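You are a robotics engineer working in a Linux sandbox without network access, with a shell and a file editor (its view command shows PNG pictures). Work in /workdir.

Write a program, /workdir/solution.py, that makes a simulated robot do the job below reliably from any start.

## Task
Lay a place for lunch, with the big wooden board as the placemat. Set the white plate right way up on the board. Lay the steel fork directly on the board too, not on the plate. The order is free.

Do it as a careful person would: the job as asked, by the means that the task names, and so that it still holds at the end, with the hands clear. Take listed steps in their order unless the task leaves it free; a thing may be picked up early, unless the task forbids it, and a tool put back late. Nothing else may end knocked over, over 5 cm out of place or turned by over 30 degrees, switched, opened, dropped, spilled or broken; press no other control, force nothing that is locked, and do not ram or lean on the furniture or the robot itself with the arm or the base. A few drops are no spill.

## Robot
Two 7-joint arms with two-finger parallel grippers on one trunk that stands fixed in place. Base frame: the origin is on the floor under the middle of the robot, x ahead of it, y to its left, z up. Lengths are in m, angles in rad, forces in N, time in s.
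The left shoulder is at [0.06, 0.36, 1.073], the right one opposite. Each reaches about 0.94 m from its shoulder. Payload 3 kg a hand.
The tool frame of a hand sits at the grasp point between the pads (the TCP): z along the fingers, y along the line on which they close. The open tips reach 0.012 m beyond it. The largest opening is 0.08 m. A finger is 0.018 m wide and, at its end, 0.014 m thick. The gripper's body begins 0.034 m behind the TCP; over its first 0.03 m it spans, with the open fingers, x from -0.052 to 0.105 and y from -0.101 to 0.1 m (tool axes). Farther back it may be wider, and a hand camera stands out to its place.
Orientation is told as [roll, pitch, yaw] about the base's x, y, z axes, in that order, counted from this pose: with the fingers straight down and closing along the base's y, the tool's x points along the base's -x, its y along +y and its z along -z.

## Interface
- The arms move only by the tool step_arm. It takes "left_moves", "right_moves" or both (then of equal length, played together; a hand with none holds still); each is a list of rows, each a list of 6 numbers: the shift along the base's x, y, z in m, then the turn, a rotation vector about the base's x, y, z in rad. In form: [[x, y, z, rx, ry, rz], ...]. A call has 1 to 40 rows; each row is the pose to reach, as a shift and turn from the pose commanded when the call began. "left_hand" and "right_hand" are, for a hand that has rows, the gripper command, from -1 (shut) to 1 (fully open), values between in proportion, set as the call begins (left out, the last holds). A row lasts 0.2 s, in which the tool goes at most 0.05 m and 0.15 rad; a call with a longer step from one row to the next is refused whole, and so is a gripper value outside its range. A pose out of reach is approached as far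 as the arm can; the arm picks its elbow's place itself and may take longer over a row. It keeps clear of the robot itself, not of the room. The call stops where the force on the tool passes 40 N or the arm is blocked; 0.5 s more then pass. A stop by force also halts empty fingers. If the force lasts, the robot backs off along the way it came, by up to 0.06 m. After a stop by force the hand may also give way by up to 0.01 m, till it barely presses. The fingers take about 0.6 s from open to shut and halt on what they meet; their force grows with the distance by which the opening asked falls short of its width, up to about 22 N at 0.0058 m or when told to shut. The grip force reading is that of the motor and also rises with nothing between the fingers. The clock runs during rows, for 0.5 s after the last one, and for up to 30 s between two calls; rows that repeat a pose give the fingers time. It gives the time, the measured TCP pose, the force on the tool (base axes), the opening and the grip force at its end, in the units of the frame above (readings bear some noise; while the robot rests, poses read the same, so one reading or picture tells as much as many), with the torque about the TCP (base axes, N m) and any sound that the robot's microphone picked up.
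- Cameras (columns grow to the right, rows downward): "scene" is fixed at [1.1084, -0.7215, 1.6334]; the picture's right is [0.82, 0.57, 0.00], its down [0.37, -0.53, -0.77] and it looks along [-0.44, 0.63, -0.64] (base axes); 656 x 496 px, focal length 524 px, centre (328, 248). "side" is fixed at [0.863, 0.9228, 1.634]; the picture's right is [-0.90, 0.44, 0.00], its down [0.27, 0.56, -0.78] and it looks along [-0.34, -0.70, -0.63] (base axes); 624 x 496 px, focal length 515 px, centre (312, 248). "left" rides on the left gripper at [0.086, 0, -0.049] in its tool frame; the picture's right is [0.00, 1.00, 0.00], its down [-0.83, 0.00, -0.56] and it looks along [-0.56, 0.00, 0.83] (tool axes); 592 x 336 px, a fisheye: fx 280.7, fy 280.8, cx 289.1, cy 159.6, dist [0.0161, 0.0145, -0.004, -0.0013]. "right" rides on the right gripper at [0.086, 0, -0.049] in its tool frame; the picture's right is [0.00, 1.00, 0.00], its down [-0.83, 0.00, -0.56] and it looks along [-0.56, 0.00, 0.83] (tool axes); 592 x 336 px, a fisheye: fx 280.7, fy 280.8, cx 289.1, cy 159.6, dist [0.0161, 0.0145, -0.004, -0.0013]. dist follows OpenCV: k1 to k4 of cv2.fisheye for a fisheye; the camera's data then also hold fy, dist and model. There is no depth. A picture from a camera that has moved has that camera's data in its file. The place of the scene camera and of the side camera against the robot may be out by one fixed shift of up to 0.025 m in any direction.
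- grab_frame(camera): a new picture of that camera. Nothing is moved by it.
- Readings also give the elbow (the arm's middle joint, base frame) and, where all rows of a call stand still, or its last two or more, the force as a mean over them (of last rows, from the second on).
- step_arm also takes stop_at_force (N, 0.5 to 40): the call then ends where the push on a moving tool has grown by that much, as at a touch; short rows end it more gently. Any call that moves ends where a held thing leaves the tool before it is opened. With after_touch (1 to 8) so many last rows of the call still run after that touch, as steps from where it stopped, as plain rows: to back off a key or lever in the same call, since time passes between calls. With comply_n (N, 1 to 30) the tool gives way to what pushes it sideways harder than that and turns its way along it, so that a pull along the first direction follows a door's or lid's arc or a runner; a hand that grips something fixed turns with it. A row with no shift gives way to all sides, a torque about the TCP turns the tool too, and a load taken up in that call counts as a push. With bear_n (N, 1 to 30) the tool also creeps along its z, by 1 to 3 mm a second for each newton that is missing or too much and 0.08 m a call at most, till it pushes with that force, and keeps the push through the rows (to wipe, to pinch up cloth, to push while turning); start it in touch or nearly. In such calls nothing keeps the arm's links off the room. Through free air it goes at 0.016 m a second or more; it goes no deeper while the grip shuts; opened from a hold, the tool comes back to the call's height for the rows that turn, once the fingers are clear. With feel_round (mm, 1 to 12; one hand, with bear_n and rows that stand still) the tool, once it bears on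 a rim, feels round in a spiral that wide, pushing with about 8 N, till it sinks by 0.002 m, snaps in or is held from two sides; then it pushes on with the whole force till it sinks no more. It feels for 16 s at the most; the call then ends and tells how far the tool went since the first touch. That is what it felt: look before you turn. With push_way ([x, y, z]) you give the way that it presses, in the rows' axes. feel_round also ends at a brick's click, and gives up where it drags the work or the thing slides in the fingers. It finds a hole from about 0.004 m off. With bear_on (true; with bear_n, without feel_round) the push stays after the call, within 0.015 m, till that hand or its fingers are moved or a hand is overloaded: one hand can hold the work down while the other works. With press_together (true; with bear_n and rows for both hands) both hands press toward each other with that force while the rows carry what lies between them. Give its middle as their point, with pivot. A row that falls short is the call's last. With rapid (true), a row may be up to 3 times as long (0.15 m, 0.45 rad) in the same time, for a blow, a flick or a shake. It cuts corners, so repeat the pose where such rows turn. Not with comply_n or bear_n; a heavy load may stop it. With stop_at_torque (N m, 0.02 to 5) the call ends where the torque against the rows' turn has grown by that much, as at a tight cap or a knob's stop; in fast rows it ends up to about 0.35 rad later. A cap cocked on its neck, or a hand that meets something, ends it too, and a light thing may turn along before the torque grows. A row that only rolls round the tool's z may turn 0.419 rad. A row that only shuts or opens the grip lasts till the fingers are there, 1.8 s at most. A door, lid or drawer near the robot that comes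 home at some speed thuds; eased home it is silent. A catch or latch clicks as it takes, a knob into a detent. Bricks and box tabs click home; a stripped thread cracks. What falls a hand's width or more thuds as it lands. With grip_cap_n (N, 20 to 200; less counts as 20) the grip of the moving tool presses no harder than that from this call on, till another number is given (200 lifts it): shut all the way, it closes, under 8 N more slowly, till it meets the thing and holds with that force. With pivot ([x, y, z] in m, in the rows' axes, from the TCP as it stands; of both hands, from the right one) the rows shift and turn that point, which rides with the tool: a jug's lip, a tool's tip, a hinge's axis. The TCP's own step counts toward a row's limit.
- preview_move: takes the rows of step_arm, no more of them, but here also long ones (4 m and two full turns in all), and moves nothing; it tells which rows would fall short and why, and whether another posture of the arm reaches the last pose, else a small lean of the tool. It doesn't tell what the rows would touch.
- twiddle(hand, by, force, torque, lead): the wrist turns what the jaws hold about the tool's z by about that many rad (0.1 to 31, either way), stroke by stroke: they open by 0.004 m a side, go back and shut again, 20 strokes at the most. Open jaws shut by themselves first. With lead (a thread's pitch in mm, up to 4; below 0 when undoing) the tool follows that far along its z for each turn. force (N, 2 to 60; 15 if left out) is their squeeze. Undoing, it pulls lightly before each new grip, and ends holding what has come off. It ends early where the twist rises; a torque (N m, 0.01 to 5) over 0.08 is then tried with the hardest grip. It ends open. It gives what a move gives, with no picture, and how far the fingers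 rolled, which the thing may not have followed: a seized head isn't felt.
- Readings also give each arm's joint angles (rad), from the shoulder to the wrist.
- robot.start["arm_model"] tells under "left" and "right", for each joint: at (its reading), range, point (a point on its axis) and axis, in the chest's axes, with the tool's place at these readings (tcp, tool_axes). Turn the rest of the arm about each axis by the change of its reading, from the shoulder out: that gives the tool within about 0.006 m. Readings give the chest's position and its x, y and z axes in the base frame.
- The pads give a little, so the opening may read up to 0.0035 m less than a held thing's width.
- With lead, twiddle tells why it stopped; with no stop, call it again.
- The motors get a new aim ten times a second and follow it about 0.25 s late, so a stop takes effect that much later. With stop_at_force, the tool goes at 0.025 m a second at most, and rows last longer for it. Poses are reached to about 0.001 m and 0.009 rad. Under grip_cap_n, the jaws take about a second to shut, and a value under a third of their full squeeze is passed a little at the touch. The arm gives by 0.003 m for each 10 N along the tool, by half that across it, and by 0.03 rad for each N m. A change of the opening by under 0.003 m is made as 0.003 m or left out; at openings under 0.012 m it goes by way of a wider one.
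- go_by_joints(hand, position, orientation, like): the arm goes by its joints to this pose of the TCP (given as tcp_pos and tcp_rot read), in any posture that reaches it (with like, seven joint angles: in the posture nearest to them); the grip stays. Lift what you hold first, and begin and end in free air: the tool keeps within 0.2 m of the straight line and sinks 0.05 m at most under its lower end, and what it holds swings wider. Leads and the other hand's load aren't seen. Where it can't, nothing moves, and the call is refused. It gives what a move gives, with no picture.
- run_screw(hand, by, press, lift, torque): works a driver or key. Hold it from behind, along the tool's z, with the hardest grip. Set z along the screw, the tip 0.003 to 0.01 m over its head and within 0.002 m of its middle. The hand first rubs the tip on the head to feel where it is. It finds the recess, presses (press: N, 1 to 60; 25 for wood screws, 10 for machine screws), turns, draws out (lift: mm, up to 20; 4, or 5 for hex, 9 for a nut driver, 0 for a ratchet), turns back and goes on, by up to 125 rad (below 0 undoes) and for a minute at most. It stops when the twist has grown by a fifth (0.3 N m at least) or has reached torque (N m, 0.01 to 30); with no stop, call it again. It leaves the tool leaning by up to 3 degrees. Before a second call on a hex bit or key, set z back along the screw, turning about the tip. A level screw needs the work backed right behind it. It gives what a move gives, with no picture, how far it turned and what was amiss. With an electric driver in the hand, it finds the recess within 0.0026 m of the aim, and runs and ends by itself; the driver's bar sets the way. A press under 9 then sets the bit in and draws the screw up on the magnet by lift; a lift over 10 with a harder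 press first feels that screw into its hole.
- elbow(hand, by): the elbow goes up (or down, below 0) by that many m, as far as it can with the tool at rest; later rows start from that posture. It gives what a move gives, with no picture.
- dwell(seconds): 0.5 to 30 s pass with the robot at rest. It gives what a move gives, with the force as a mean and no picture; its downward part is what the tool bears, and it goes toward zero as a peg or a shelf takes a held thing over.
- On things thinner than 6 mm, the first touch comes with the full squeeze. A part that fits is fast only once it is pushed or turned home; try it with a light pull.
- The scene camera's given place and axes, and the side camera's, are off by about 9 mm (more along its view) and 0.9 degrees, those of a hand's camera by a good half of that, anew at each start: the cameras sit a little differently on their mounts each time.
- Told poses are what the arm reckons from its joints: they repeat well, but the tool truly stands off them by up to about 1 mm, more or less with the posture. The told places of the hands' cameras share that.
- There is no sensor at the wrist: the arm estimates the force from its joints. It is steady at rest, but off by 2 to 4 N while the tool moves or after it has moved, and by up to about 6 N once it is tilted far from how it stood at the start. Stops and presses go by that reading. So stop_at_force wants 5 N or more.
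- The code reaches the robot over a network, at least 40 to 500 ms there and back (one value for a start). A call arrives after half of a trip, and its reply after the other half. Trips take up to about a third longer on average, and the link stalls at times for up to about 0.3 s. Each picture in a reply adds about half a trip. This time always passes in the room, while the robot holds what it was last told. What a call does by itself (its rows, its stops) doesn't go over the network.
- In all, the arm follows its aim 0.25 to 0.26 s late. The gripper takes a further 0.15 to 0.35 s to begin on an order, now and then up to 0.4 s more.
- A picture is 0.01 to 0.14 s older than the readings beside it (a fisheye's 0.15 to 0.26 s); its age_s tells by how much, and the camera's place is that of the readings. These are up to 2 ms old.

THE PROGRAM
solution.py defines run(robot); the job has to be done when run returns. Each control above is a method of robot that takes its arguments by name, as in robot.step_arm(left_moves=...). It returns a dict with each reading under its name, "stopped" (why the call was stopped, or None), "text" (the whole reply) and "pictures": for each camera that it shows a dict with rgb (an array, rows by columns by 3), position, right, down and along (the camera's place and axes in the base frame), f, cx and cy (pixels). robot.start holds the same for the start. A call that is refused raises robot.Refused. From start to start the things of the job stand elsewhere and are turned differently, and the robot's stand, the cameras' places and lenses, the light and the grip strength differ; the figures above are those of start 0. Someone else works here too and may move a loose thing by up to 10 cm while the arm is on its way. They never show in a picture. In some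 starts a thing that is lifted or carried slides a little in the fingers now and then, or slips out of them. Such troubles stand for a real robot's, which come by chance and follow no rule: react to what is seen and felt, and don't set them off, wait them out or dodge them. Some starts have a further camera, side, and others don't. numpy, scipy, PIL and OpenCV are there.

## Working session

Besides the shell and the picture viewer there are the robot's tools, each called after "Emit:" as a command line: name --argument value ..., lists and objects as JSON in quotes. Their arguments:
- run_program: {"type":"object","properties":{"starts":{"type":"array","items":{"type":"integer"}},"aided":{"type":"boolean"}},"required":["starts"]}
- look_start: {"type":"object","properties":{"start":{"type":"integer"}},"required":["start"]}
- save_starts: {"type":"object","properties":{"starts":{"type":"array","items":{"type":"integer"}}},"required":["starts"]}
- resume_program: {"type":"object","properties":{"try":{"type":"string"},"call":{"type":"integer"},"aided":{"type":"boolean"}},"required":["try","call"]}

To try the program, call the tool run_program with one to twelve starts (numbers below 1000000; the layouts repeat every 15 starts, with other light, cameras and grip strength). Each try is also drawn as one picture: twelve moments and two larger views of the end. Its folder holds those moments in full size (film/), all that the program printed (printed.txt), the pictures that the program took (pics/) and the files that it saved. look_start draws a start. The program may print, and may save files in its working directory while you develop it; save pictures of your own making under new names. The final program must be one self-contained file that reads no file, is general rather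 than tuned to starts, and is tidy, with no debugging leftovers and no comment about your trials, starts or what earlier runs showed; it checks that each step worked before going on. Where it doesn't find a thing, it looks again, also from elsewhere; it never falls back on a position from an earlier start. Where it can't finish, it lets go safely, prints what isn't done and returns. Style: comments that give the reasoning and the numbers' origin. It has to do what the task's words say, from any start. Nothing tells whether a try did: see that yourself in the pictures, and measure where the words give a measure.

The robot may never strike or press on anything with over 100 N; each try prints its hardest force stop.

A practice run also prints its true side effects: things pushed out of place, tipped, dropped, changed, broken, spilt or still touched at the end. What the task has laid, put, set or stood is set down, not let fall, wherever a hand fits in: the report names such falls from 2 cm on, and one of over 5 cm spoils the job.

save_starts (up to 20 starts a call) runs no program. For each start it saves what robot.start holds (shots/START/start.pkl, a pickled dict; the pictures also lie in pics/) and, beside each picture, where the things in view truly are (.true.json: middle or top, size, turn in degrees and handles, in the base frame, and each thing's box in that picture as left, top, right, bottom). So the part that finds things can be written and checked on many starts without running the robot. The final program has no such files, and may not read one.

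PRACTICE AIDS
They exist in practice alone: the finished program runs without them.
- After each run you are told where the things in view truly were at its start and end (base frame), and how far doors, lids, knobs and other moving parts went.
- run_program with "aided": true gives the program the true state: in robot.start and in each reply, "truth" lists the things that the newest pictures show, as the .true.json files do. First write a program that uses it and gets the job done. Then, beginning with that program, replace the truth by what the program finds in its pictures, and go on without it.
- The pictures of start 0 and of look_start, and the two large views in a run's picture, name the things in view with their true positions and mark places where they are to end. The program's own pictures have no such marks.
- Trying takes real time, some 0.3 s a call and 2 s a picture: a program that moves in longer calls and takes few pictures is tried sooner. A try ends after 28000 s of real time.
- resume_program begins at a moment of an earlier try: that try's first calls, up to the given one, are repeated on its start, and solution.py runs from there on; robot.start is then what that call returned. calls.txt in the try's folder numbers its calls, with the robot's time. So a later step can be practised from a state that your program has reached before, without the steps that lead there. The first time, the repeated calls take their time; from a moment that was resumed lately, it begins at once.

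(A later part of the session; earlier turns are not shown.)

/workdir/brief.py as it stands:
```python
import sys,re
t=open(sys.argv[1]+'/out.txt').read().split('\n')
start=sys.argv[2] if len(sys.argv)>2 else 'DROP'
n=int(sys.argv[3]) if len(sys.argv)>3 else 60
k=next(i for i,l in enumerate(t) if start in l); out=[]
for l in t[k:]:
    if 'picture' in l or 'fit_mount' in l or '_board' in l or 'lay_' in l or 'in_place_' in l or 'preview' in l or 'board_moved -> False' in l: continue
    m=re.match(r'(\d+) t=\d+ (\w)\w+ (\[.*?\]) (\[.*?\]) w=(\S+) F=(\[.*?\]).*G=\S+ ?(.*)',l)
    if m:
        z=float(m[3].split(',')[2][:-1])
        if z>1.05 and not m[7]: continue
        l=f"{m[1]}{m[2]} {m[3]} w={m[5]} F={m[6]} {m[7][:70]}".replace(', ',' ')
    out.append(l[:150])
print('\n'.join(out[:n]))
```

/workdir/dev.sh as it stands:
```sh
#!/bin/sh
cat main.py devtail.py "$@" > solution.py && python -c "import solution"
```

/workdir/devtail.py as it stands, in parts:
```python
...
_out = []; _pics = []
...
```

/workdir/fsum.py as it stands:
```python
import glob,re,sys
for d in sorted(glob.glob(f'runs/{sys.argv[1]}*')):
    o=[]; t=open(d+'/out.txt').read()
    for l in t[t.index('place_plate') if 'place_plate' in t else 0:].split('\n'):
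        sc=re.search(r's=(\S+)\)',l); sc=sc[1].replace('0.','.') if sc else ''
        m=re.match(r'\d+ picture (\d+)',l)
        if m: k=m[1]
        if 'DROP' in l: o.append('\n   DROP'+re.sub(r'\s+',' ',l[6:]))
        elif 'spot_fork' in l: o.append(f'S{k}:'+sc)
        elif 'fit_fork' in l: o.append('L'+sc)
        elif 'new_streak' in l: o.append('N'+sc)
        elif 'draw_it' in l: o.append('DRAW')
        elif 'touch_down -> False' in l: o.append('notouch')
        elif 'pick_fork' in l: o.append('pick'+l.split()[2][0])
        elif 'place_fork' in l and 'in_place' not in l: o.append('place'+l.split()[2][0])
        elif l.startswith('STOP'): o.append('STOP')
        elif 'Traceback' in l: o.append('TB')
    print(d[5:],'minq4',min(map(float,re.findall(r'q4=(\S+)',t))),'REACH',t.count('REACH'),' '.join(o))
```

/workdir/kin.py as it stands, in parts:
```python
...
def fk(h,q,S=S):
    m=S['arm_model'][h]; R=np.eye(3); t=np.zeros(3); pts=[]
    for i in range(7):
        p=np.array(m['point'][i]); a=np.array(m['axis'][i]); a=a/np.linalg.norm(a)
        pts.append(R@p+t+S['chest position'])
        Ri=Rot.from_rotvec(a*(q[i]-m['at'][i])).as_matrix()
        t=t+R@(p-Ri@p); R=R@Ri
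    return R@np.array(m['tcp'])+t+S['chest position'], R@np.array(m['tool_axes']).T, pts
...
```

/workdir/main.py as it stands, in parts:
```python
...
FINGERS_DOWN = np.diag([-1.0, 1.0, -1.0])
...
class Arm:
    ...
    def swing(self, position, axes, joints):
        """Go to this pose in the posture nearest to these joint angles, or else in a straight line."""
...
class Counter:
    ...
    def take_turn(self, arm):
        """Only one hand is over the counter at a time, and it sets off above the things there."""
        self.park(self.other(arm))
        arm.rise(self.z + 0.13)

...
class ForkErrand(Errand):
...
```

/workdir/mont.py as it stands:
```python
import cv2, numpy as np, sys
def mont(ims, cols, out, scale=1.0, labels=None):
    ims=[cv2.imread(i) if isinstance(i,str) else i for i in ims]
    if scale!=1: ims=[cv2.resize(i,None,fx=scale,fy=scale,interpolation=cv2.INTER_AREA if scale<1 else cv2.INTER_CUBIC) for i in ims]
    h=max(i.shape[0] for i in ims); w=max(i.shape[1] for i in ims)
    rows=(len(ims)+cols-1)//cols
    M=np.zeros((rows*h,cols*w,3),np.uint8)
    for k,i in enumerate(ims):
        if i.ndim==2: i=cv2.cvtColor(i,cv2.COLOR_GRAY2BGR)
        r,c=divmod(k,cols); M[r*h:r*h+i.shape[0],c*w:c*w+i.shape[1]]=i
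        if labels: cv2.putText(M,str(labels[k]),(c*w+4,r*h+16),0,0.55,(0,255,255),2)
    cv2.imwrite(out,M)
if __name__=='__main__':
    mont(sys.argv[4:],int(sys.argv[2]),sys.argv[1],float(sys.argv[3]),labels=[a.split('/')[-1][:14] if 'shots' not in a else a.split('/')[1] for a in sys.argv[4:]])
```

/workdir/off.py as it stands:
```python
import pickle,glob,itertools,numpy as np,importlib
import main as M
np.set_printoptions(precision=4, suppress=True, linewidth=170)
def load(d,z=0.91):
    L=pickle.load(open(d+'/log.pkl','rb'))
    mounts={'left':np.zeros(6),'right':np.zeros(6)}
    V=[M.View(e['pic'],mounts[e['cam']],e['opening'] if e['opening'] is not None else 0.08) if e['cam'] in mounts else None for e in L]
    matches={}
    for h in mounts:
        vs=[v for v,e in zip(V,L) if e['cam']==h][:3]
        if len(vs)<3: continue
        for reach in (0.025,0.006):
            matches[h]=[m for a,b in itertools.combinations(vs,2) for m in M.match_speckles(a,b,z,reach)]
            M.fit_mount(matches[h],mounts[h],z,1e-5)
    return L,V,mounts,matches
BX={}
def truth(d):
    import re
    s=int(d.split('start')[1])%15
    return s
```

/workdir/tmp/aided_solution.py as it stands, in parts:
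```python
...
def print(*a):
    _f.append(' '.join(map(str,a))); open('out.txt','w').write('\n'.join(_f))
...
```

Emit:
run_program --starts '[263,264,265,266,267,268]'

```text
start 263: the program ran to its end; ended at 403 s after 258 calls; force stops 0; side effects: none; picture: runs/018_start263/film.png
truly, at the start (base frame, m): side plate middle [0.77, 0.4, 0.982], turned -180.0 degrees; large chopping board middle [0.72, -0.035, 0.919], turned -90.0 degrees; fork middle [0.84, -0.374, 0.921], turned -125.0 degrees; cereal bowl middle [0.77, 0.4, 0.944], turned -180.0 degrees; dial middle [0.95, -0.4, 0.958], turned to 0.0 degrees (shut 0.0, open 355.0); kitchen timer middle [0.95, -0.4, 0.927], turned -90.0 degrees
truly, at the end (base frame, m): side plate middle [0.697, 0.007, 0.938], turned 166.0 degrees; large chopping board middle [0.72, -0.035, 0.919], turned -90.0 degrees; fork middle [0.714, -0.176, 0.93], turned 0.0 degrees; cereal bowl middle [0.77, 0.4, 0.944], turned 180.0 degrees
truly, parts that move: dial turns from 0 (shut) to 355 (open) degrees: 0 at the start, 0 to 0 on the way, 0 at the end; toaster browning dial turns from 0 (shut) to 250 (open) degrees: 100 at the start, 100 to 100 on the way, 100 at the end; toaster cancel button slides from 0 (shut) to 2 (open) mm: -0 at the start, -0 to -0 on the way, -0 at the end; toaster lever slides from 0 (shut) to 76 (open) mm: -0 at the start, -0 to -0 on the way, -0 at the end; shallow drawer slides from 0 (shut) to 370 (open) mm: 0 at the start, 0 to 0 on the way, 0 at the end
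The plate lies on the board.
The fork lies on the board.

start 264: the program ran to its end; ended at 291 s after 188 calls; force stops 0; side effects: none; picture: runs/018_start264/film.png
truly, at the start (base frame, m): side plate middle [0.82, 0.35, 0.982], turned -180.0 degrees; large chopping board middle [0.77, -0.085, 0.919], turned -90.0 degrees; fork middle [0.781, -0.505, 0.921], turned 143.0 degrees; cereal bowl middle [0.82, 0.35, 0.944], turned -180.0 degrees
truly, at the end (base frame, m): side plate middle [0.74, -0.054, 0.938], turned 164.0 degrees; large chopping board middle [0.77, -0.085, 0.919], turned -90.0 degrees; fork middle [0.781, -0.232, 0.939], turned 1.0 degrees; cereal bowl middle [0.82, 0.35, 0.944], turned -180.0 degrees
truly, parts that move: toaster browning dial turns from 0 (shut) to 250 (open) degrees: 100 at the start, 100 to 100 on the way, 100 at the end; toaster cancel button slides from 0 (shut) to 2 (open) mm: -0 at the start, -0 to -0 on the way, -0 at the end; dial turns from 0 (shut) to 355 (open) degrees: 0 at the start, 0 to 0 on the way, 0 at the end; shallow drawer slides from 0 (shut) to 370 (open) mm: 0 at the start, 0 to 0 on the way, 0 at the end; food cupboard door turns from 0 (shut) to 98 (open) degrees: 0 at the start, 0 to 0 on the way, 0 at the end; kettle switch turns from 0 (shut) to 14 (open) degrees: 0 at the start, 0 to 0 on the way, 0 at the end
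The plate lies on the board.
The fork lies on the board.

start 265: the program ran to its end; ended at 407 s after 244 calls; force stops 0; side effects: none; picture: runs/018_start265/film.png
truly, at the start (base frame, m): side plate middle [0.77, 0.4, 0.982], turned 180.0 degrees; large chopping board middle [0.72, -0.035, 0.919], turned -90.0 degrees; fork middle [0.776, -0.392, 0.921], turned -1.0 degrees; cereal bowl middle [0.77, 0.4, 0.944], turned 180.0 degrees
truly, at the end (base frame, m): side plate middle [0.691, -0.006, 0.938], turned 159.0 degrees; large chopping board middle [0.72, -0.035, 0.919], turned -90.0 degrees; fork middle [0.729, -0.184, 0.93], turned -1.0 degrees; cereal bowl middle [0.77, 0.4, 0.944], turned 180.0 degrees
truly, parts that move: shallow drawer slides from 0 (shut) to 370 (open) mm: 0 at the start, 0 to 0 on the way, 0 at the end; toaster browning dial turns from 0 (shut) to 250 (open) degrees: 100 at the start, 100 to 100 on the way, 100 at the end; toaster cancel button slides from 0 (shut) to 2 (open) mm: -0 at the start, -0 to -0 on the way, -0 at the end; toaster lever slides from 0 (shut) to 76 (open) mm: -0 at the start, -0 to -0 on the way, -0 at the end; dial turns from 0 (shut) to 355 (open) degrees: 0 at the start, 0 to 0 on the way, 0 at the end; food cupboard door turns from 0 (shut) to 98 (open) degrees: 0 at the start, 0 to 0 on the way, 0 at the end
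The plate lies on the board.
The fork lies on the board.

start 266: the program ran to its end; ended at 288 s after 190 calls; force stops 0; side effects: none; picture: runs/018_start266/film.png
truly, at the start (base frame, m): side plate middle [0.77, 0.4, 0.982], turned 180.0 degrees; large chopping board middle [0.72, -0.035, 0.919], turned -90.0 degrees; fork middle [0.763, -0.508, 0.921], turned -46.0 degrees; cereal bowl middle [0.77, 0.4, 0.944], turned 180.0 degrees
truly, at the end (base frame, m): side plate middle [0.69, -0.002, 0.938], turned 160.0 degrees; large chopping board middle [0.72, -0.035, 0.919], turned -90.0 degrees; fork middle [0.72, -0.182, 0.939], turned 0.0 degrees; cereal bowl middle [0.77, 0.4, 0.944], turned 180.0 degrees
truly, parts that move: shallow drawer slides from 0 (shut) to 370 (open) mm: 0 at the start, 0 to 0 on the way, 0 at the end; toaster browning dial turns from 0 (shut) to 250 (open) degrees: 100 at the start, 100 to 100 on the way, 100 at the end; toaster cancel button slides from 0 (shut) to 2 (open) mm: -0 at the start, -0 to -0 on the way, -0 at the end; toaster lever slides from 0 (shut) to 76 (open) mm: -0 at the start, -0 to -0 on the way, -0 at the end; dial turns from 0 (shut) to 355 (open) degrees: 0 at the start, 0 to 0 on the way, 0 at the end; food cupboard door turns from 0 (shut) to 98 (open) degrees: 0 at the start, 0 to 0 on the way, 0 at the end
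The plate lies on the board.
The fork lies on the board.

start 267: the program ran to its end; ended at 293 s after 187 calls; force stops 0; side effects: none; picture: runs/018_start267/film.png
truly, at the start (base frame, m): side plate middle [0.77, 0.35, 0.982], turned -180.0 degrees; large chopping board middle [0.72, -0.085, 0.919], turned -90.0 degrees; fork middle [0.779, -0.52, 0.921], turned -114.0 degrees; cereal bowl middle [0.77, 0.35, 0.944], turned -180.0 degrees
truly, at the end (base frame, m): side plate middle [0.689, -0.053, 0.938], turned 164.0 degrees; large chopping board middle [0.72, -0.085, 0.919], turned -90.0 degrees; fork middle [0.724, -0.231, 0.93], turned 0.0 degrees; cereal bowl middle [0.77, 0.35, 0.944], turned -180.0 degrees
truly, parts that move: toaster browning dial turns from 0 (shut) to 250 (open) degrees: 100 at the start, 100 to 100 on the way, 100 at the end; toaster cancel button slides from 0 (shut) to 2 (open) mm: -0 at the start, -0 to -0 on the way, -0 at the end; toaster lever slides from 0 (shut) to 76 (open) mm: -0 at the start, -0 to -0 on the way, -0 at the end; dial turns from 0 (shut) to 355 (open) degrees: 0 at the start, 0 to 0 on the way, 0 at the end; shallow drawer slides from 0 (shut) to 370 (open) mm: 0 at the start, 0 to 0 on the way, 0 at the end; food cupboard door turns from 0 (shut) to 98 (open) degrees: 0 at the start, 0 to 0 on the way, 0 at the end
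The plate lies on the board.
The fork lies on the board.

start 268: the program ran to its end; ended at 309 s after 180 calls; force stops 0; side effects: none; picture: runs/018_start268/film.png
truly, at the start (base frame, m): side plate middle [0.72, 0.35, 0.982], turned -180.0 degrees; large chopping board middle [0.67, -0.085, 0.919], turned -90.0 degrees; fork middle [0.801, -0.547, 0.921], turned -80.0 degrees; cereal bowl middle [0.72, 0.35, 0.944], turned -180.0 degrees; dial middle [0.9, -0.45, 0.958], turned to 0.0 degrees (shut 0.0, open 355.0)
truly, at the end (base frame, m): side plate middle [0.639, -0.054, 0.938], turned 164.0 degrees; large chopping board middle [0.67, -0.085, 0.919], turned -90.0 degrees; fork middle [0.665, -0.231, 0.939], turned 1.0 degrees; cereal bowl middle [0.72, 0.35, 0.944], turned -180.0 degrees
truly, parts that move: dial turns from 0 (shut) to 355 (open) degrees: 0 at the start, 0 to 0 on the way, 0 at the end; toaster browning dial turns from 0 (shut) to 250 (open) degrees: 100 at the start, 100 to 100 on the way, 100 at the end; toaster cancel button slides from 0 (shut) to 2 (open) mm: -0 at the start, -0 to -0 on the way, -0 at the end; toaster lever slides from 0 (shut) to 76 (open) mm: -0 at the start, -0 to -0 on the way, -0 at the end; shallow drawer slides from 0 (shut) to 370 (open) mm: 0 at the start, 0 to 0 on the way, 0 at the end; food cupboard door turns from 0 (shut) to 98 (open) degrees: 0 at the start, 0 to 0 on the way, 0 at the end
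The plate lies on the board.
The fork lies on the board.
```

```bash
cd /workdir && python fsum.py 018
```

```text
018_start263 minq4 1.011 REACH 0 S10:.47 L.53 L.58 pickT 
   DROP [-0.019 0.047 0.051 0.044] S13:.55 DRAW pickF S14:.71 L.74 L.59 pickT 
   DROP [ 0.008 0.017 -0.327 0.048] S17:.29 S18:.63 L.62 L.57 pickT STOP 
   DROP [-0.014 0.019 -0.202 0.036] S23:.33 S24:.34 N.47 S28:.67 L.31 pickF S30:.38 S31:.38 N.47 S35:.64 L.24 pickF S37:.41 L.39 L.82 pickT placeT S40:.62
018_start264 minq4 0.764 REACH 0 S10:.72 L.69 L.67 pickT 
   DROP [-0.005 0.018 -0.327 0.045] S13:.14 N.57 S17:.64 L.67 L.67 pickT 
   DROP [0.004 0.047 0.336 0.047] S20:.60 L.66 L.73 pickT 
   DROP [0.001 0.001 0.132 0.038] S23:.59 L.69 L.74 pickT placeT S26:.69
018_start265 minq4 1.033 REACH 0 S10:.69 L.77 L.70 pickT STOP 
   DROP [-0.004 0.037 -0.203 0.038] S15:.60 DRAW pickF S16:.71 L.78 L.73 pickT 
   DROP [-0.016 0.011 0.084 0.036] S19:.21 N.48 S23:.23 DRAW S24:.49 L.42 L.63 pickT 
   DROP [0.002 0.019 0.093 0.036] S27:.33 S28:.36 N.55 S32:.29 S33:.31 DRAW S34:.52 L.39 L.45 pickT placeT S37:.52
018_start266 minq4 1.079 REACH 0 S10:.62 L.03 pickF S12:.61 L.73 L.67 pickT 
   DROP [0.004 0.007 0.184 0.041] S15:.52 L.36 L.36 pickT 
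   DROP [-0.015 0.013 0.174 0.046] S18:.55 L.71 L.61 pickT 
   DROP [-0.006 0.025 0.05 0.039] S21:.63 DRAW pickF S22:.71 L.69 L.57 pickT placeT S25:.52
018_start267 minq4 1.077 REACH 0 S10:.62 L.67 L.70 pickT STOP 
   DROP [-0.01 0.04 -0.174 0.039] S15:.59 L.76 L.64 pickT 
   DROP [-0.016 0.034 0.093 0.045] S18:.59 DRAW pickF S19:.29 S20:.49 L.46 L.47 pickT STOP 
   DROP [-0.005 0.035 -0.036 0.042] S25:.43 L.49 L.54 pickT placeT S28:.60
018_start268 minq4 0.766 REACH 0 S10:.70 L.75 L.77 pickT 
   DROP [-0.005 0.011 0.284 0.046] S13:.57 L.67 L.81 pickT 
   DROP [-0.02 0.008 -0.076 0.045] S16:.53 DRAW pickF S17:.77 L.71 L.60 pickT 
   DROP [ 0.012 0.005 -0.318 0.045] S20:.70 L.61 L.61 pickT placeT S23:.64
```

```bash
cd /workdir && grep -E "measure_plate|place_plate|touch_down" runs/018_start263/out.txt | cut -c1-110 | head -20; python brief.py runs/018_start263 pick_plate 12 | cut -c1-120; ls runs/018_start263/film; python - <<'E'
from off import *
from mont import mont
ims=[]
for s,ks in ((263,(9,40,41)),(265,(37,)),(267,(28,)),(268,(23,))):
    L=pickle.load(open(f'runs/018_start{s}/log.pkl','rb'))
    ims+=[np.ascontiguousarray(np.uint8(L[k]['pic']['rgb'])[...,::-1]) for k in ks]
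mont(ims,3,'tmp/m.png',0.9)
E
```

```text
  touch_down -> True due 0.9380 at 0.9401
  measure_plate -> Plate([0.7698 0.3993 0.9934] [0.    0.007] s=0.95) 
  in_place_plate -> False 
  touch_down -> True due 0.9529 at 0.9485
  place_plate -> True 
  measure_plate -> Plate([0.6961 0.0072 0.9485] [-0.014 -0.001] s=1.00) 
  in_place_plate -> True 
  touch_down -> True due 0.9274 at 0.9273
  touch_down -> True due 0.9349 at 0.9330
  touch_down -> True due 0.9221 at 0.9220
  touch_down -> True due 0.9401 at 0.9402
  touch_down -> True due 0.9221 at 0.9221
  in_place_plate -> True 
  touch_down -> True due 0.9411 at 0.9402
  measure_plate -> Plate([0.6961 0.0073 0.9486] [-0.014 -0.004] s=1.00) 
  in_place_plate -> True 
  pick_plate -> True 
49l [0.6842 0.3686 1.0462] w=0.0057 F=[-4.2 2.1 -4.5] 
50l [0.6433 0.1834 1.0474] w=0.007 F=[-3.6 1.9 -4.0] 
51l [0.6006 -0.0059 1.0025] w=0.007 F=[-2.9 1.8 -5.0] 
52l [0.6019 -0.0048 0.9746] w=0.0065 F=[-2.2 2.2 -4.4] 
53l [0.6012 -0.0048 0.9485] w=0.0043 F=[-2.1 2.8 0.2] stopped in row 11 (left hand): the force on the tool changed
  touch_down -> True due 0.9529 at 0.9485
54l [0.6037 -0.0053 0.9538] w=0.016 F=[-1.3 2.8 -1.1] 
55l [0.6037 -0.0053 0.9538] w=0.016 F=[-0.9 2.6 -1.0] 
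56l [0.5436 -0.0049 0.9535] w=0.0163 F=[-3.2 1.2 -1.3] 
  place_plate -> True 
  spot_plate -> Plate([0.7001 0.0008 0.9371] [0. 0.] s=0.86) 
00_0s.png
01_21s.png
02_49s.png
03_69s.png
04_97s.png
05_118s.png
06_156s.png
07_194s.png
08_240s.png
09_284s.png
10_351s.png
11_403s.png
```

View /workdir/tmp/m.png

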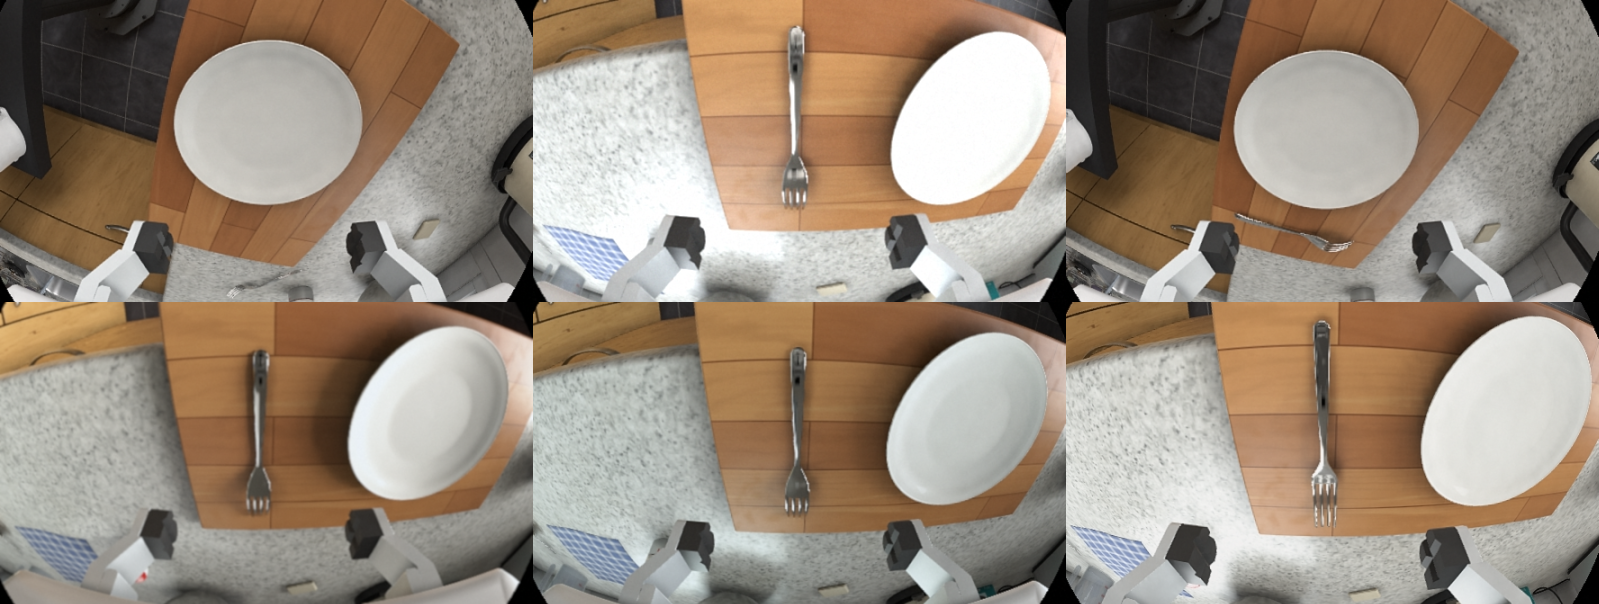

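```bash
cd /workdir && python - <<'E'
from kin import *
import main as M
np.set_printoptions(precision=3,suppress=True)
for z in (1.16,1.04):
    f=lambda x:(lambda p,R,_:np.r_[p[2]-z,Rot.from_matrix(R@M.FINGERS_DOWN).as_rotvec()])(*fk('right',[0,x[0],0,0.25,0,x[1],0]))
    x=least_squares(f,[1.0,1.5]).x; q=[0,x[0],0,0.25,0,x[1],0]; print(np.round(q,3).tolist(),fk('right',q)[0],f(x))
E
```

```text
[0.0, 1.01, 0.0, 0.25, 0.0, 1.881, 0.0] [ 0.8  -0.36  1.16] [ 0. -0.  0.  0.]
[0.0, 1.188, 0.0, 0.25, 0.0, 1.703, 0.0] [ 0.842 -0.36   1.04 ] [ 0. -0.  0.  0.]
```

```bash
cd /workdir && cat > x_lock.py <<'E'

# ---- test: pull the right elbow past straight before the fork is looked at
_see=ForkErrand.see_to
def _locked(self):
    arm=self.counter.right; self.counter.take_turn(arm)
    arm.swing(np.array([0.8,-0.36,1.16]),FINGERS_DOWN,[0.0,1.01,0.0,0.25,0.0,1.881,0.0]); _out.append('  LOCKED')
    return _see(self)
ForkErrand.see_to=_locked
E
./dev.sh x_lock.py
```

```text
(no output)
```

Emit:
run_program --starts '[269,270]'

```text
start 269: the program ran to its end; ended at 184 s after 102 calls; force stops 0; side effects: none; picture: runs/019_start269/film.png
truly, at the start (base frame, m): side plate middle [0.82, 0.35, 0.982], turned 180.0 degrees; large chopping board middle [0.77, -0.085, 0.919], turned -90.0 degrees; fork middle [0.706, -0.427, 0.921], turned 85.0 degrees; cereal bowl middle [0.82, 0.35, 0.944], turned 180.0 degrees
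truly, at the end (base frame, m): side plate middle [0.739, -0.054, 0.938], turned 164.0 degrees; large chopping board middle [0.77, -0.085, 0.919], turned -90.0 degrees; fork middle [0.77, -0.234, 0.939], turned 0.0 degrees; cereal bowl middle [0.82, 0.35, 0.944], turned -180.0 degrees
truly, parts that move: toaster browning dial turns from 0 (shut) to 250 (open) degrees: 100 at the start, 100 to 100 on the way, 100 at the end; toaster cancel button slides from 0 (shut) to 2 (open) mm: -0 at the start, -0 to -0 on the way, -0 at the end; dial turns from 0 (shut) to 355 (open) degrees: 0 at the start, 0 to 0 on the way, 0 at the end; shallow drawer slides from 0 (shut) to 370 (open) mm: 0 at the start, 0 to 0 on the way, 0 at the end
The plate lies on the board.
The fork lies on the board.

start 270: the program ran to its end; ended at 231 s after 135 calls; force stops 0; side effects: none; picture: runs/019_start270/film.png
truly, at the start (base frame, m): side plate middle [0.82, 0.4, 0.982], turned -180.0 degrees; large chopping board middle [0.77, -0.035, 0.919], turned -90.0 degrees; fork middle [0.782, -0.449, 0.921], turned -50.0 degrees; dial middle [1.0, -0.4, 0.958], turned to 0.0 degrees (shut 0.0, open 355.0); cereal bowl middle [0.82, 0.4, 0.944], turned -180.0 degrees
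truly, at the end (base frame, m): side plate middle [0.741, -0.006, 0.938], turned 159.0 degrees; large chopping board middle [0.77, -0.035, 0.919], turned -90.0 degrees; fork middle [0.767, -0.184, 0.939], turned 0.0 degrees; cereal bowl middle [0.82, 0.4, 0.944], turned -180.0 degrees
truly, parts that move: dial turns from 0 (shut) to 355 (open) degrees: 0 at the start, 0 to 0 on the way, 0 at the end; toaster browning dial turns from 0 (shut) to 250 (open) degrees: 100 at the start, 100 to 100 on the way, 100 at the end; toaster cancel button slides from 0 (shut) to 2 (open) mm: -0 at the start, -0 to -0 on the way, -0 at the end; shallow drawer slides from 0 (shut) to 370 (open) mm: 0 at the start, 0 to 0 on the way, 0 at the end
The plate lies on the board.
The fork lies on the board.
```

```bash
cd /workdir && python fsum.py 019; grep -h -B1 -A3 LOCKED runs/019*/out.txt | cut -c1-200
```

```text
019_start269 minq4 0.257 REACH 0 S10:.63 L.68 L.51 pickT placeT S13:.63
019_start270 minq4 0.23 REACH 0 S10:.68 L.70 L.69 pickT STOP placeF S15:.64 L-.01 pickF S17:.63 L.72 L.66 pickT placeT S20:.67
65 t=124 right [0.7999, -0.3602, 1.1605] [0.002, 0.0, 0.0] w=0.0797 F=[-1.6, 1.1, 0.8] [-0.005, 1.007, 0.03, 0.257, -0.026, 1.88, 0.003] q4=0.257 G=0.2 
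  LOCKED
66 t=128 right [0.5645, -0.3392, 1.2146] [0.002, 0.002, 0.0] w=0.0797 F=[-1.9, 0.2, 1.0] [0.03, -0.178, 0.01, 1.901, 0.003, 1.419, 0.038] q4=1.901 G=0.0 
68 t=131 right [0.7038, -0.4705, 1.0526] [0.0, 0.0, 1.502] w=0.0797 F=[-2.0, 0.9, -0.5]  q4=1.667 G=0.1 
70 picture 10 right
--
65 t=127 right [0.8, -0.36, 1.1601] [0.0, -0.004, -0.004] w=0.0802 F=[-0.5, -1.2, 0.3] [-0.005, 1.021, 0.038, 0.23, -0.035, 1.887, 0.007] q4=0.23 G=0.1 
  LOCKED
66 t=130 right [0.6333, -0.2709, 1.1627] [-0.002, 0.0, -0.003] w=0.0802 F=[0.8, -1.4, 0.4] [0.086, 0.054, 0.07, 1.766, -0.005, 1.321, 0.162] q4=1.766 G=0.0 
68 t=133 right [0.7504, -0.4125, 1.0514] [0.003, 0.0, -0.876] w=0.0802 F=[0.7, 0.0, 0.8]  q4=1.471 G=0.1 
70 picture 10 right
```

```bash
cd /workdir && cp main.py tmp/main_v5.py && awk 'length>110{print FILENAME":"NR": "length}' main.py; python -m pyflakes main.py 2>&1 | head; sed -n '/^class ForkErrand/,$p' main.py
```

```text
main.py:593: 112
main.py:609: 120
main.py:650: 113
main.py:835: 116
main.py:836: 115
main.py:878: 121
main.py:902: 111
main.py:1016: 112
main.py:1048: 111
main.py:1064: 112
python3.13: No module named pyflakes
class ForkErrand(Errand):
    name, spot = "fork", staticmethod(spot_fork)
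    clear_height = 0.13  # over the timer and the bowl
    BALANCE = -0.027  # where the handle is arched, near the centre of mass
    # Where along the fork it may be gripped, and with what opening: narrow ones fit beside a step.
    HOLDS = [*itertools.product((BALANCE, -0.008, -0.045, 0.012, -0.07), (0.036, 0.022)), (0.068, 0.044)]

    def __init__(self, counter, plate):
        super().__init__(counter)
        self.plate, self.held_at, self.misses = plate, None, 0

    def from_plate(self, points):
        return np.linalg.norm((points - self.plate.seen.middle)[..., :2], axis=-1) - PLATE_RADIUS

    def find(self):
        """A fork that fell may lie on its side or against the board's edge, where its outline doesn't
        fit. It still shows as a streak that the survey's pictures lack, and is nudged flat."""
        counter = self.counter
        for _ in range(4):
            if self.seen.score > 0.25 and self.inspect(self.seen):
                return
            counter.take_turn(self.arm)
            views = [counter.look_out(self.arm, lookout) for lookout in LOOKOUTS[:3]]
            points = ground_grid(self.seen.middle, counter.board)
            open_ground = (points[..., 0] > counter.front + 0.02) & (self.from_plate(points) > 0.015)
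            streak = spot_new_streak(self.arm.views[:3], views, points, open_ground)
            if streak.score < 0.2:
                break
            if self.inspect(streak):
                return
            self.nudge(streak)
        super().find()

    def nudge(self, fork):
        """Slide it towards open ground, on the board or beside it. It also goes sideways and a
        little back, since a fork that stands on its side tips over one way only."""
        arm, board = self.arm, self.counter.board
        aside = BOARD_LENGTH / 2 + (-0.08 if board.inset(fork.middle) > 0.02 else 0.1)
        way = unit((board.middle + 0.03 * board.back + arm.side * aside * board.left - fork.middle) * [1, 1, 0])
        across = heading(fork.yaw + np.pi / 2)
        across = across * np.sign(way @ across)
        shifts = 0.03 * (way + across), -0.012 * across
        arm.draw(fork.at(0, 0, FORK_HIGH[3]), fork.yaw + np.pi / 2, *shifts)
        self.seen, self.misses = Fork(fork.middle + sum(shifts), fork.yaw, 1.0), 0

    def inspect(self, guess):
        """Look along the fork from close by, following it if it isn't where it was expected."""
        arm = self.arm_for(guess)
        for _ in range(2):
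            self.counter.take_turn(arm)
            fork = spot_fork(arm.look_at(guess.middle, 0.23, guess.yaw), self.counter.board)
            if fork.score > 0.4:
                self.seen, self.arm = fork, arm
                return True
            if fork.score < 0.25 or np.linalg.norm(fork.middle - guess.middle) > 0.15:
                break
            guess = fork
        return False

    def in_place(self):
        """All of it on the board, and clear of the plate."""
        line = self.seen.at(FORK_ALONG)
        return all(np.minimum(self.counter.board.inset(line), self.from_plate(line)) > FORK_HALF + 0.004)

    def holds(self):
        """The holds that leave both fingers room to come down to the fork's level."""
        fork, board = self.seen, self.counter.board
        for along, opening in self.HOLDS:
            spot, reach = fork.at(along), opening / 2 + FINGER_THICK + 0.002
            fingers = fork.at(along + np.array([[-0.011], [0.011]]), [-reach, reach])
            if board.ground(fingers).max() < board.ground(spot) + 0.002 and self.from_plate(fingers).min() > 0:
                yield along, opening

    def grips(self):
        """Ways to grip the fork as (along it, opening, the tool's axes) that keep the gripper's body
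        over the timer. Upright ones near the balance come first."""
        arm, fork, grips = self.arm, self.seen, []
        timer = spot_timer(arm.views, fork.middle, self.counter.z)
        for (along, opening), flip, roll, pitch in itertools.product(
                self.holds(), (0, np.pi), (0, -0.11, 0.11, -0.2, 0.2), (0, -0.25, 0.25, -0.45, 0.45)):
            twist = arm.unwrap(fork.yaw + flip)
            axes = hand_axes(twist, roll * heading(fork.yaw) + pitch * heading(fork.yaw + np.pi / 2))
            x, y, z = ((timer - fork.at(along, 0, FINGER_TIP + 0.002)) @ axes).T
            under_body = (x > BODY_X[0] - 0.004) & (x < BODY_X[1] + 0.004) & (np.abs(y) < BODY_Y + 0.004)
            if np.all(z[under_body] > BODY_Z + 0.002) and np.isclose(twist, arm.nearest_twist(twist)):
                # Rolled fingers end higher, so they count the more, the farther from the arch's top.
                cost = (20 * abs(along - self.BALANCE) + 20 * abs(opening - 0.036) + 0.1 * flip + 2 * abs(pitch)
                        + abs(roll) * (6 + 150 * abs(along + 0.008)))
                grips.append((cost, along, opening, axes))
        return [grip[1:] for grip in sorted(grips, key=lambda grip: grip[0])]

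    def still_there(self):
        fork = fit_fork(self.arm.look(), self.seen, 9, 0.06, whole=False)
        if fork.score > 0.35:
            self.seen = fork
        return fork.score > 0.35

    def pick(self):
        arm, board = self.arm, self.counter.board
        self.counter.refine(arm)
        self.misses += 1
        for along, opening, axes in self.grips()[:60] if self.misses <= 3 else []:
            if all(arm.reaches(self.seen.at(along, 0, height), axes) for height in (0.06, FINGER_TIP)):
                break
        else:
            # It lies too far off, too close beside something, or so that the grip keeps missing it.
            self.nudge(self.seen)
            return False
        # Across the board's edge, it is the level of the part to be gripped that counts.
        self.seen.middle[2] = board.ground(self.seen.at(along))
        arm.move(self.seen.at(along, 0, 0.11), axes, opening=opening)
        arm.move(self.seen.at(along, 0, 0.05), axes)
        if not self.still_there():
            return False
        spot = self.seen.at(along)
        tips = np.array([(x, y, FINGER_TIP) for x in (-0.009, 0.009)
                         for y in (-opening / 2 - FINGER_THICK, opening / 2 + FINGER_THICK)]) @ axes.T
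        # The middle between the tips is aimed at the fork, and their lowest corner will touch.
        tcp = spot - tips.mean(0)
        tcp[2] = board.ground(spot) - tips[:, 2].min()
        arm.move(tcp + 0.02 * UP, axes, 0.012)
        if not arm.touch_down(tcp[2]):
            return False
        # Backing off keeps the tips from scraping; rolled fingers rise by themselves as they shut.
        arm.move(arm.position + (0.0003 if abs(axes[2, 1]) > 0.05 else 0.0013) * UP)
        if not self.still_there() or abs((self.seen.at(along) - spot) @ axes[:, 1]) > opening / 2 - 0.005:
            return False
        arm.grip(0.0)
        if not arm.holds:
            arm.grip(opening)
            return False
        self.held_at, self.misses = along, 0
        return True

    def place(self):
        """It goes midway between the plate and the board's end, its tines away from the diner."""
        arm, board = self.arm, self.counter.board
        plate_aside = arm.side * board.local(self.plate.seen.middle)[1] if self.plate.in_place() else 0.0
        aside = (plate_aside + PLATE_RADIUS + BOARD_LENGTH / 2) / 2
        goal = Fork(board.middle + arm.side * aside * board.left, board.yaw, 1.0)
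        # The hand keeps its pitch against the fork, so that the fork comes down level, but not its roll.
        turned = turn((goal.yaw - self.seen.yaw) * UP)
        axes = turned @ arm.axes
        axes = turn(np.cross(axes[:, 1], unit(axes[:, 1] * [1, 1, 0]))) @ axes
        height = arm.position[2] - board.ground(self.seen.at(self.held_at))
        tcp = goal.at(self.held_at) + turned @ (arm.position - self.seen.at(self.held_at))
        tcp[2] = board.middle[2] + height
        # Lifted just over the timer, it is turned on the way to a point that has counter all round it.
        lifted = np.r_[arm.position[:2], self.counter.z + height + TIMER_HEIGHT + 0.008]
        halfway = (lifted + tcp) / 2
        halfway = np.r_[(halfway - min(board.local(halfway)[0], 0) * board.back)[:2], lifted[2]]
        for position, way, step in ((lifted, arm.axes, 0.013), (halfway, axes, 0.03),
                                    (tcp + 0.035 * UP, axes, 0.03), (tcp + 0.015 * UP, axes, 0.01)):
            if not (arm.move(position, way, step) and arm.holds):
                yaw = np.arctan2(arm.axes[1, 1], arm.axes[0, 1]) - np.pi / 2
                self.seen = Fork([*arm.position[:2], board.ground(arm.position)], yaw, 1.0)
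                return False
        landed = arm.touch_down(tcp[2]) and arm.holds
        self.release()
        self.seen = goal
        return landed

    def release(self):
        """Opening by 18 mm only keeps the fingers off the plate."""
        opening = self.arm.opening + 0.018
        self.arm.move(self.arm.position + 0.002 * UP, opening=opening)
        self.arm.grip(opening)


def run(robot):
    counter = Counter(robot)
    plate_done = fork_done = False
    try:
        counter.survey()
    except (Trouble, robot.Refused) as trouble:
        print(f"Trouble: {trouble}")
    else:
        plate = PlateErrand(counter)
        fork = ForkErrand(counter, plate)
        plate_done = plate.see_to()
        fork_done = fork.see_to()
        # The work on the fork went on close beside the plate, so that is looked at once more.
        plate_done = plate_done and plate.see_to()
    for arm in counter.arms:
        counter.park(arm)
    for name, done in (("plate", plate_done), ("fork", fork_done)):
        print(f"The {name} lies on the board." if done else f"Not done: the {name} is not laid on the board.")
```

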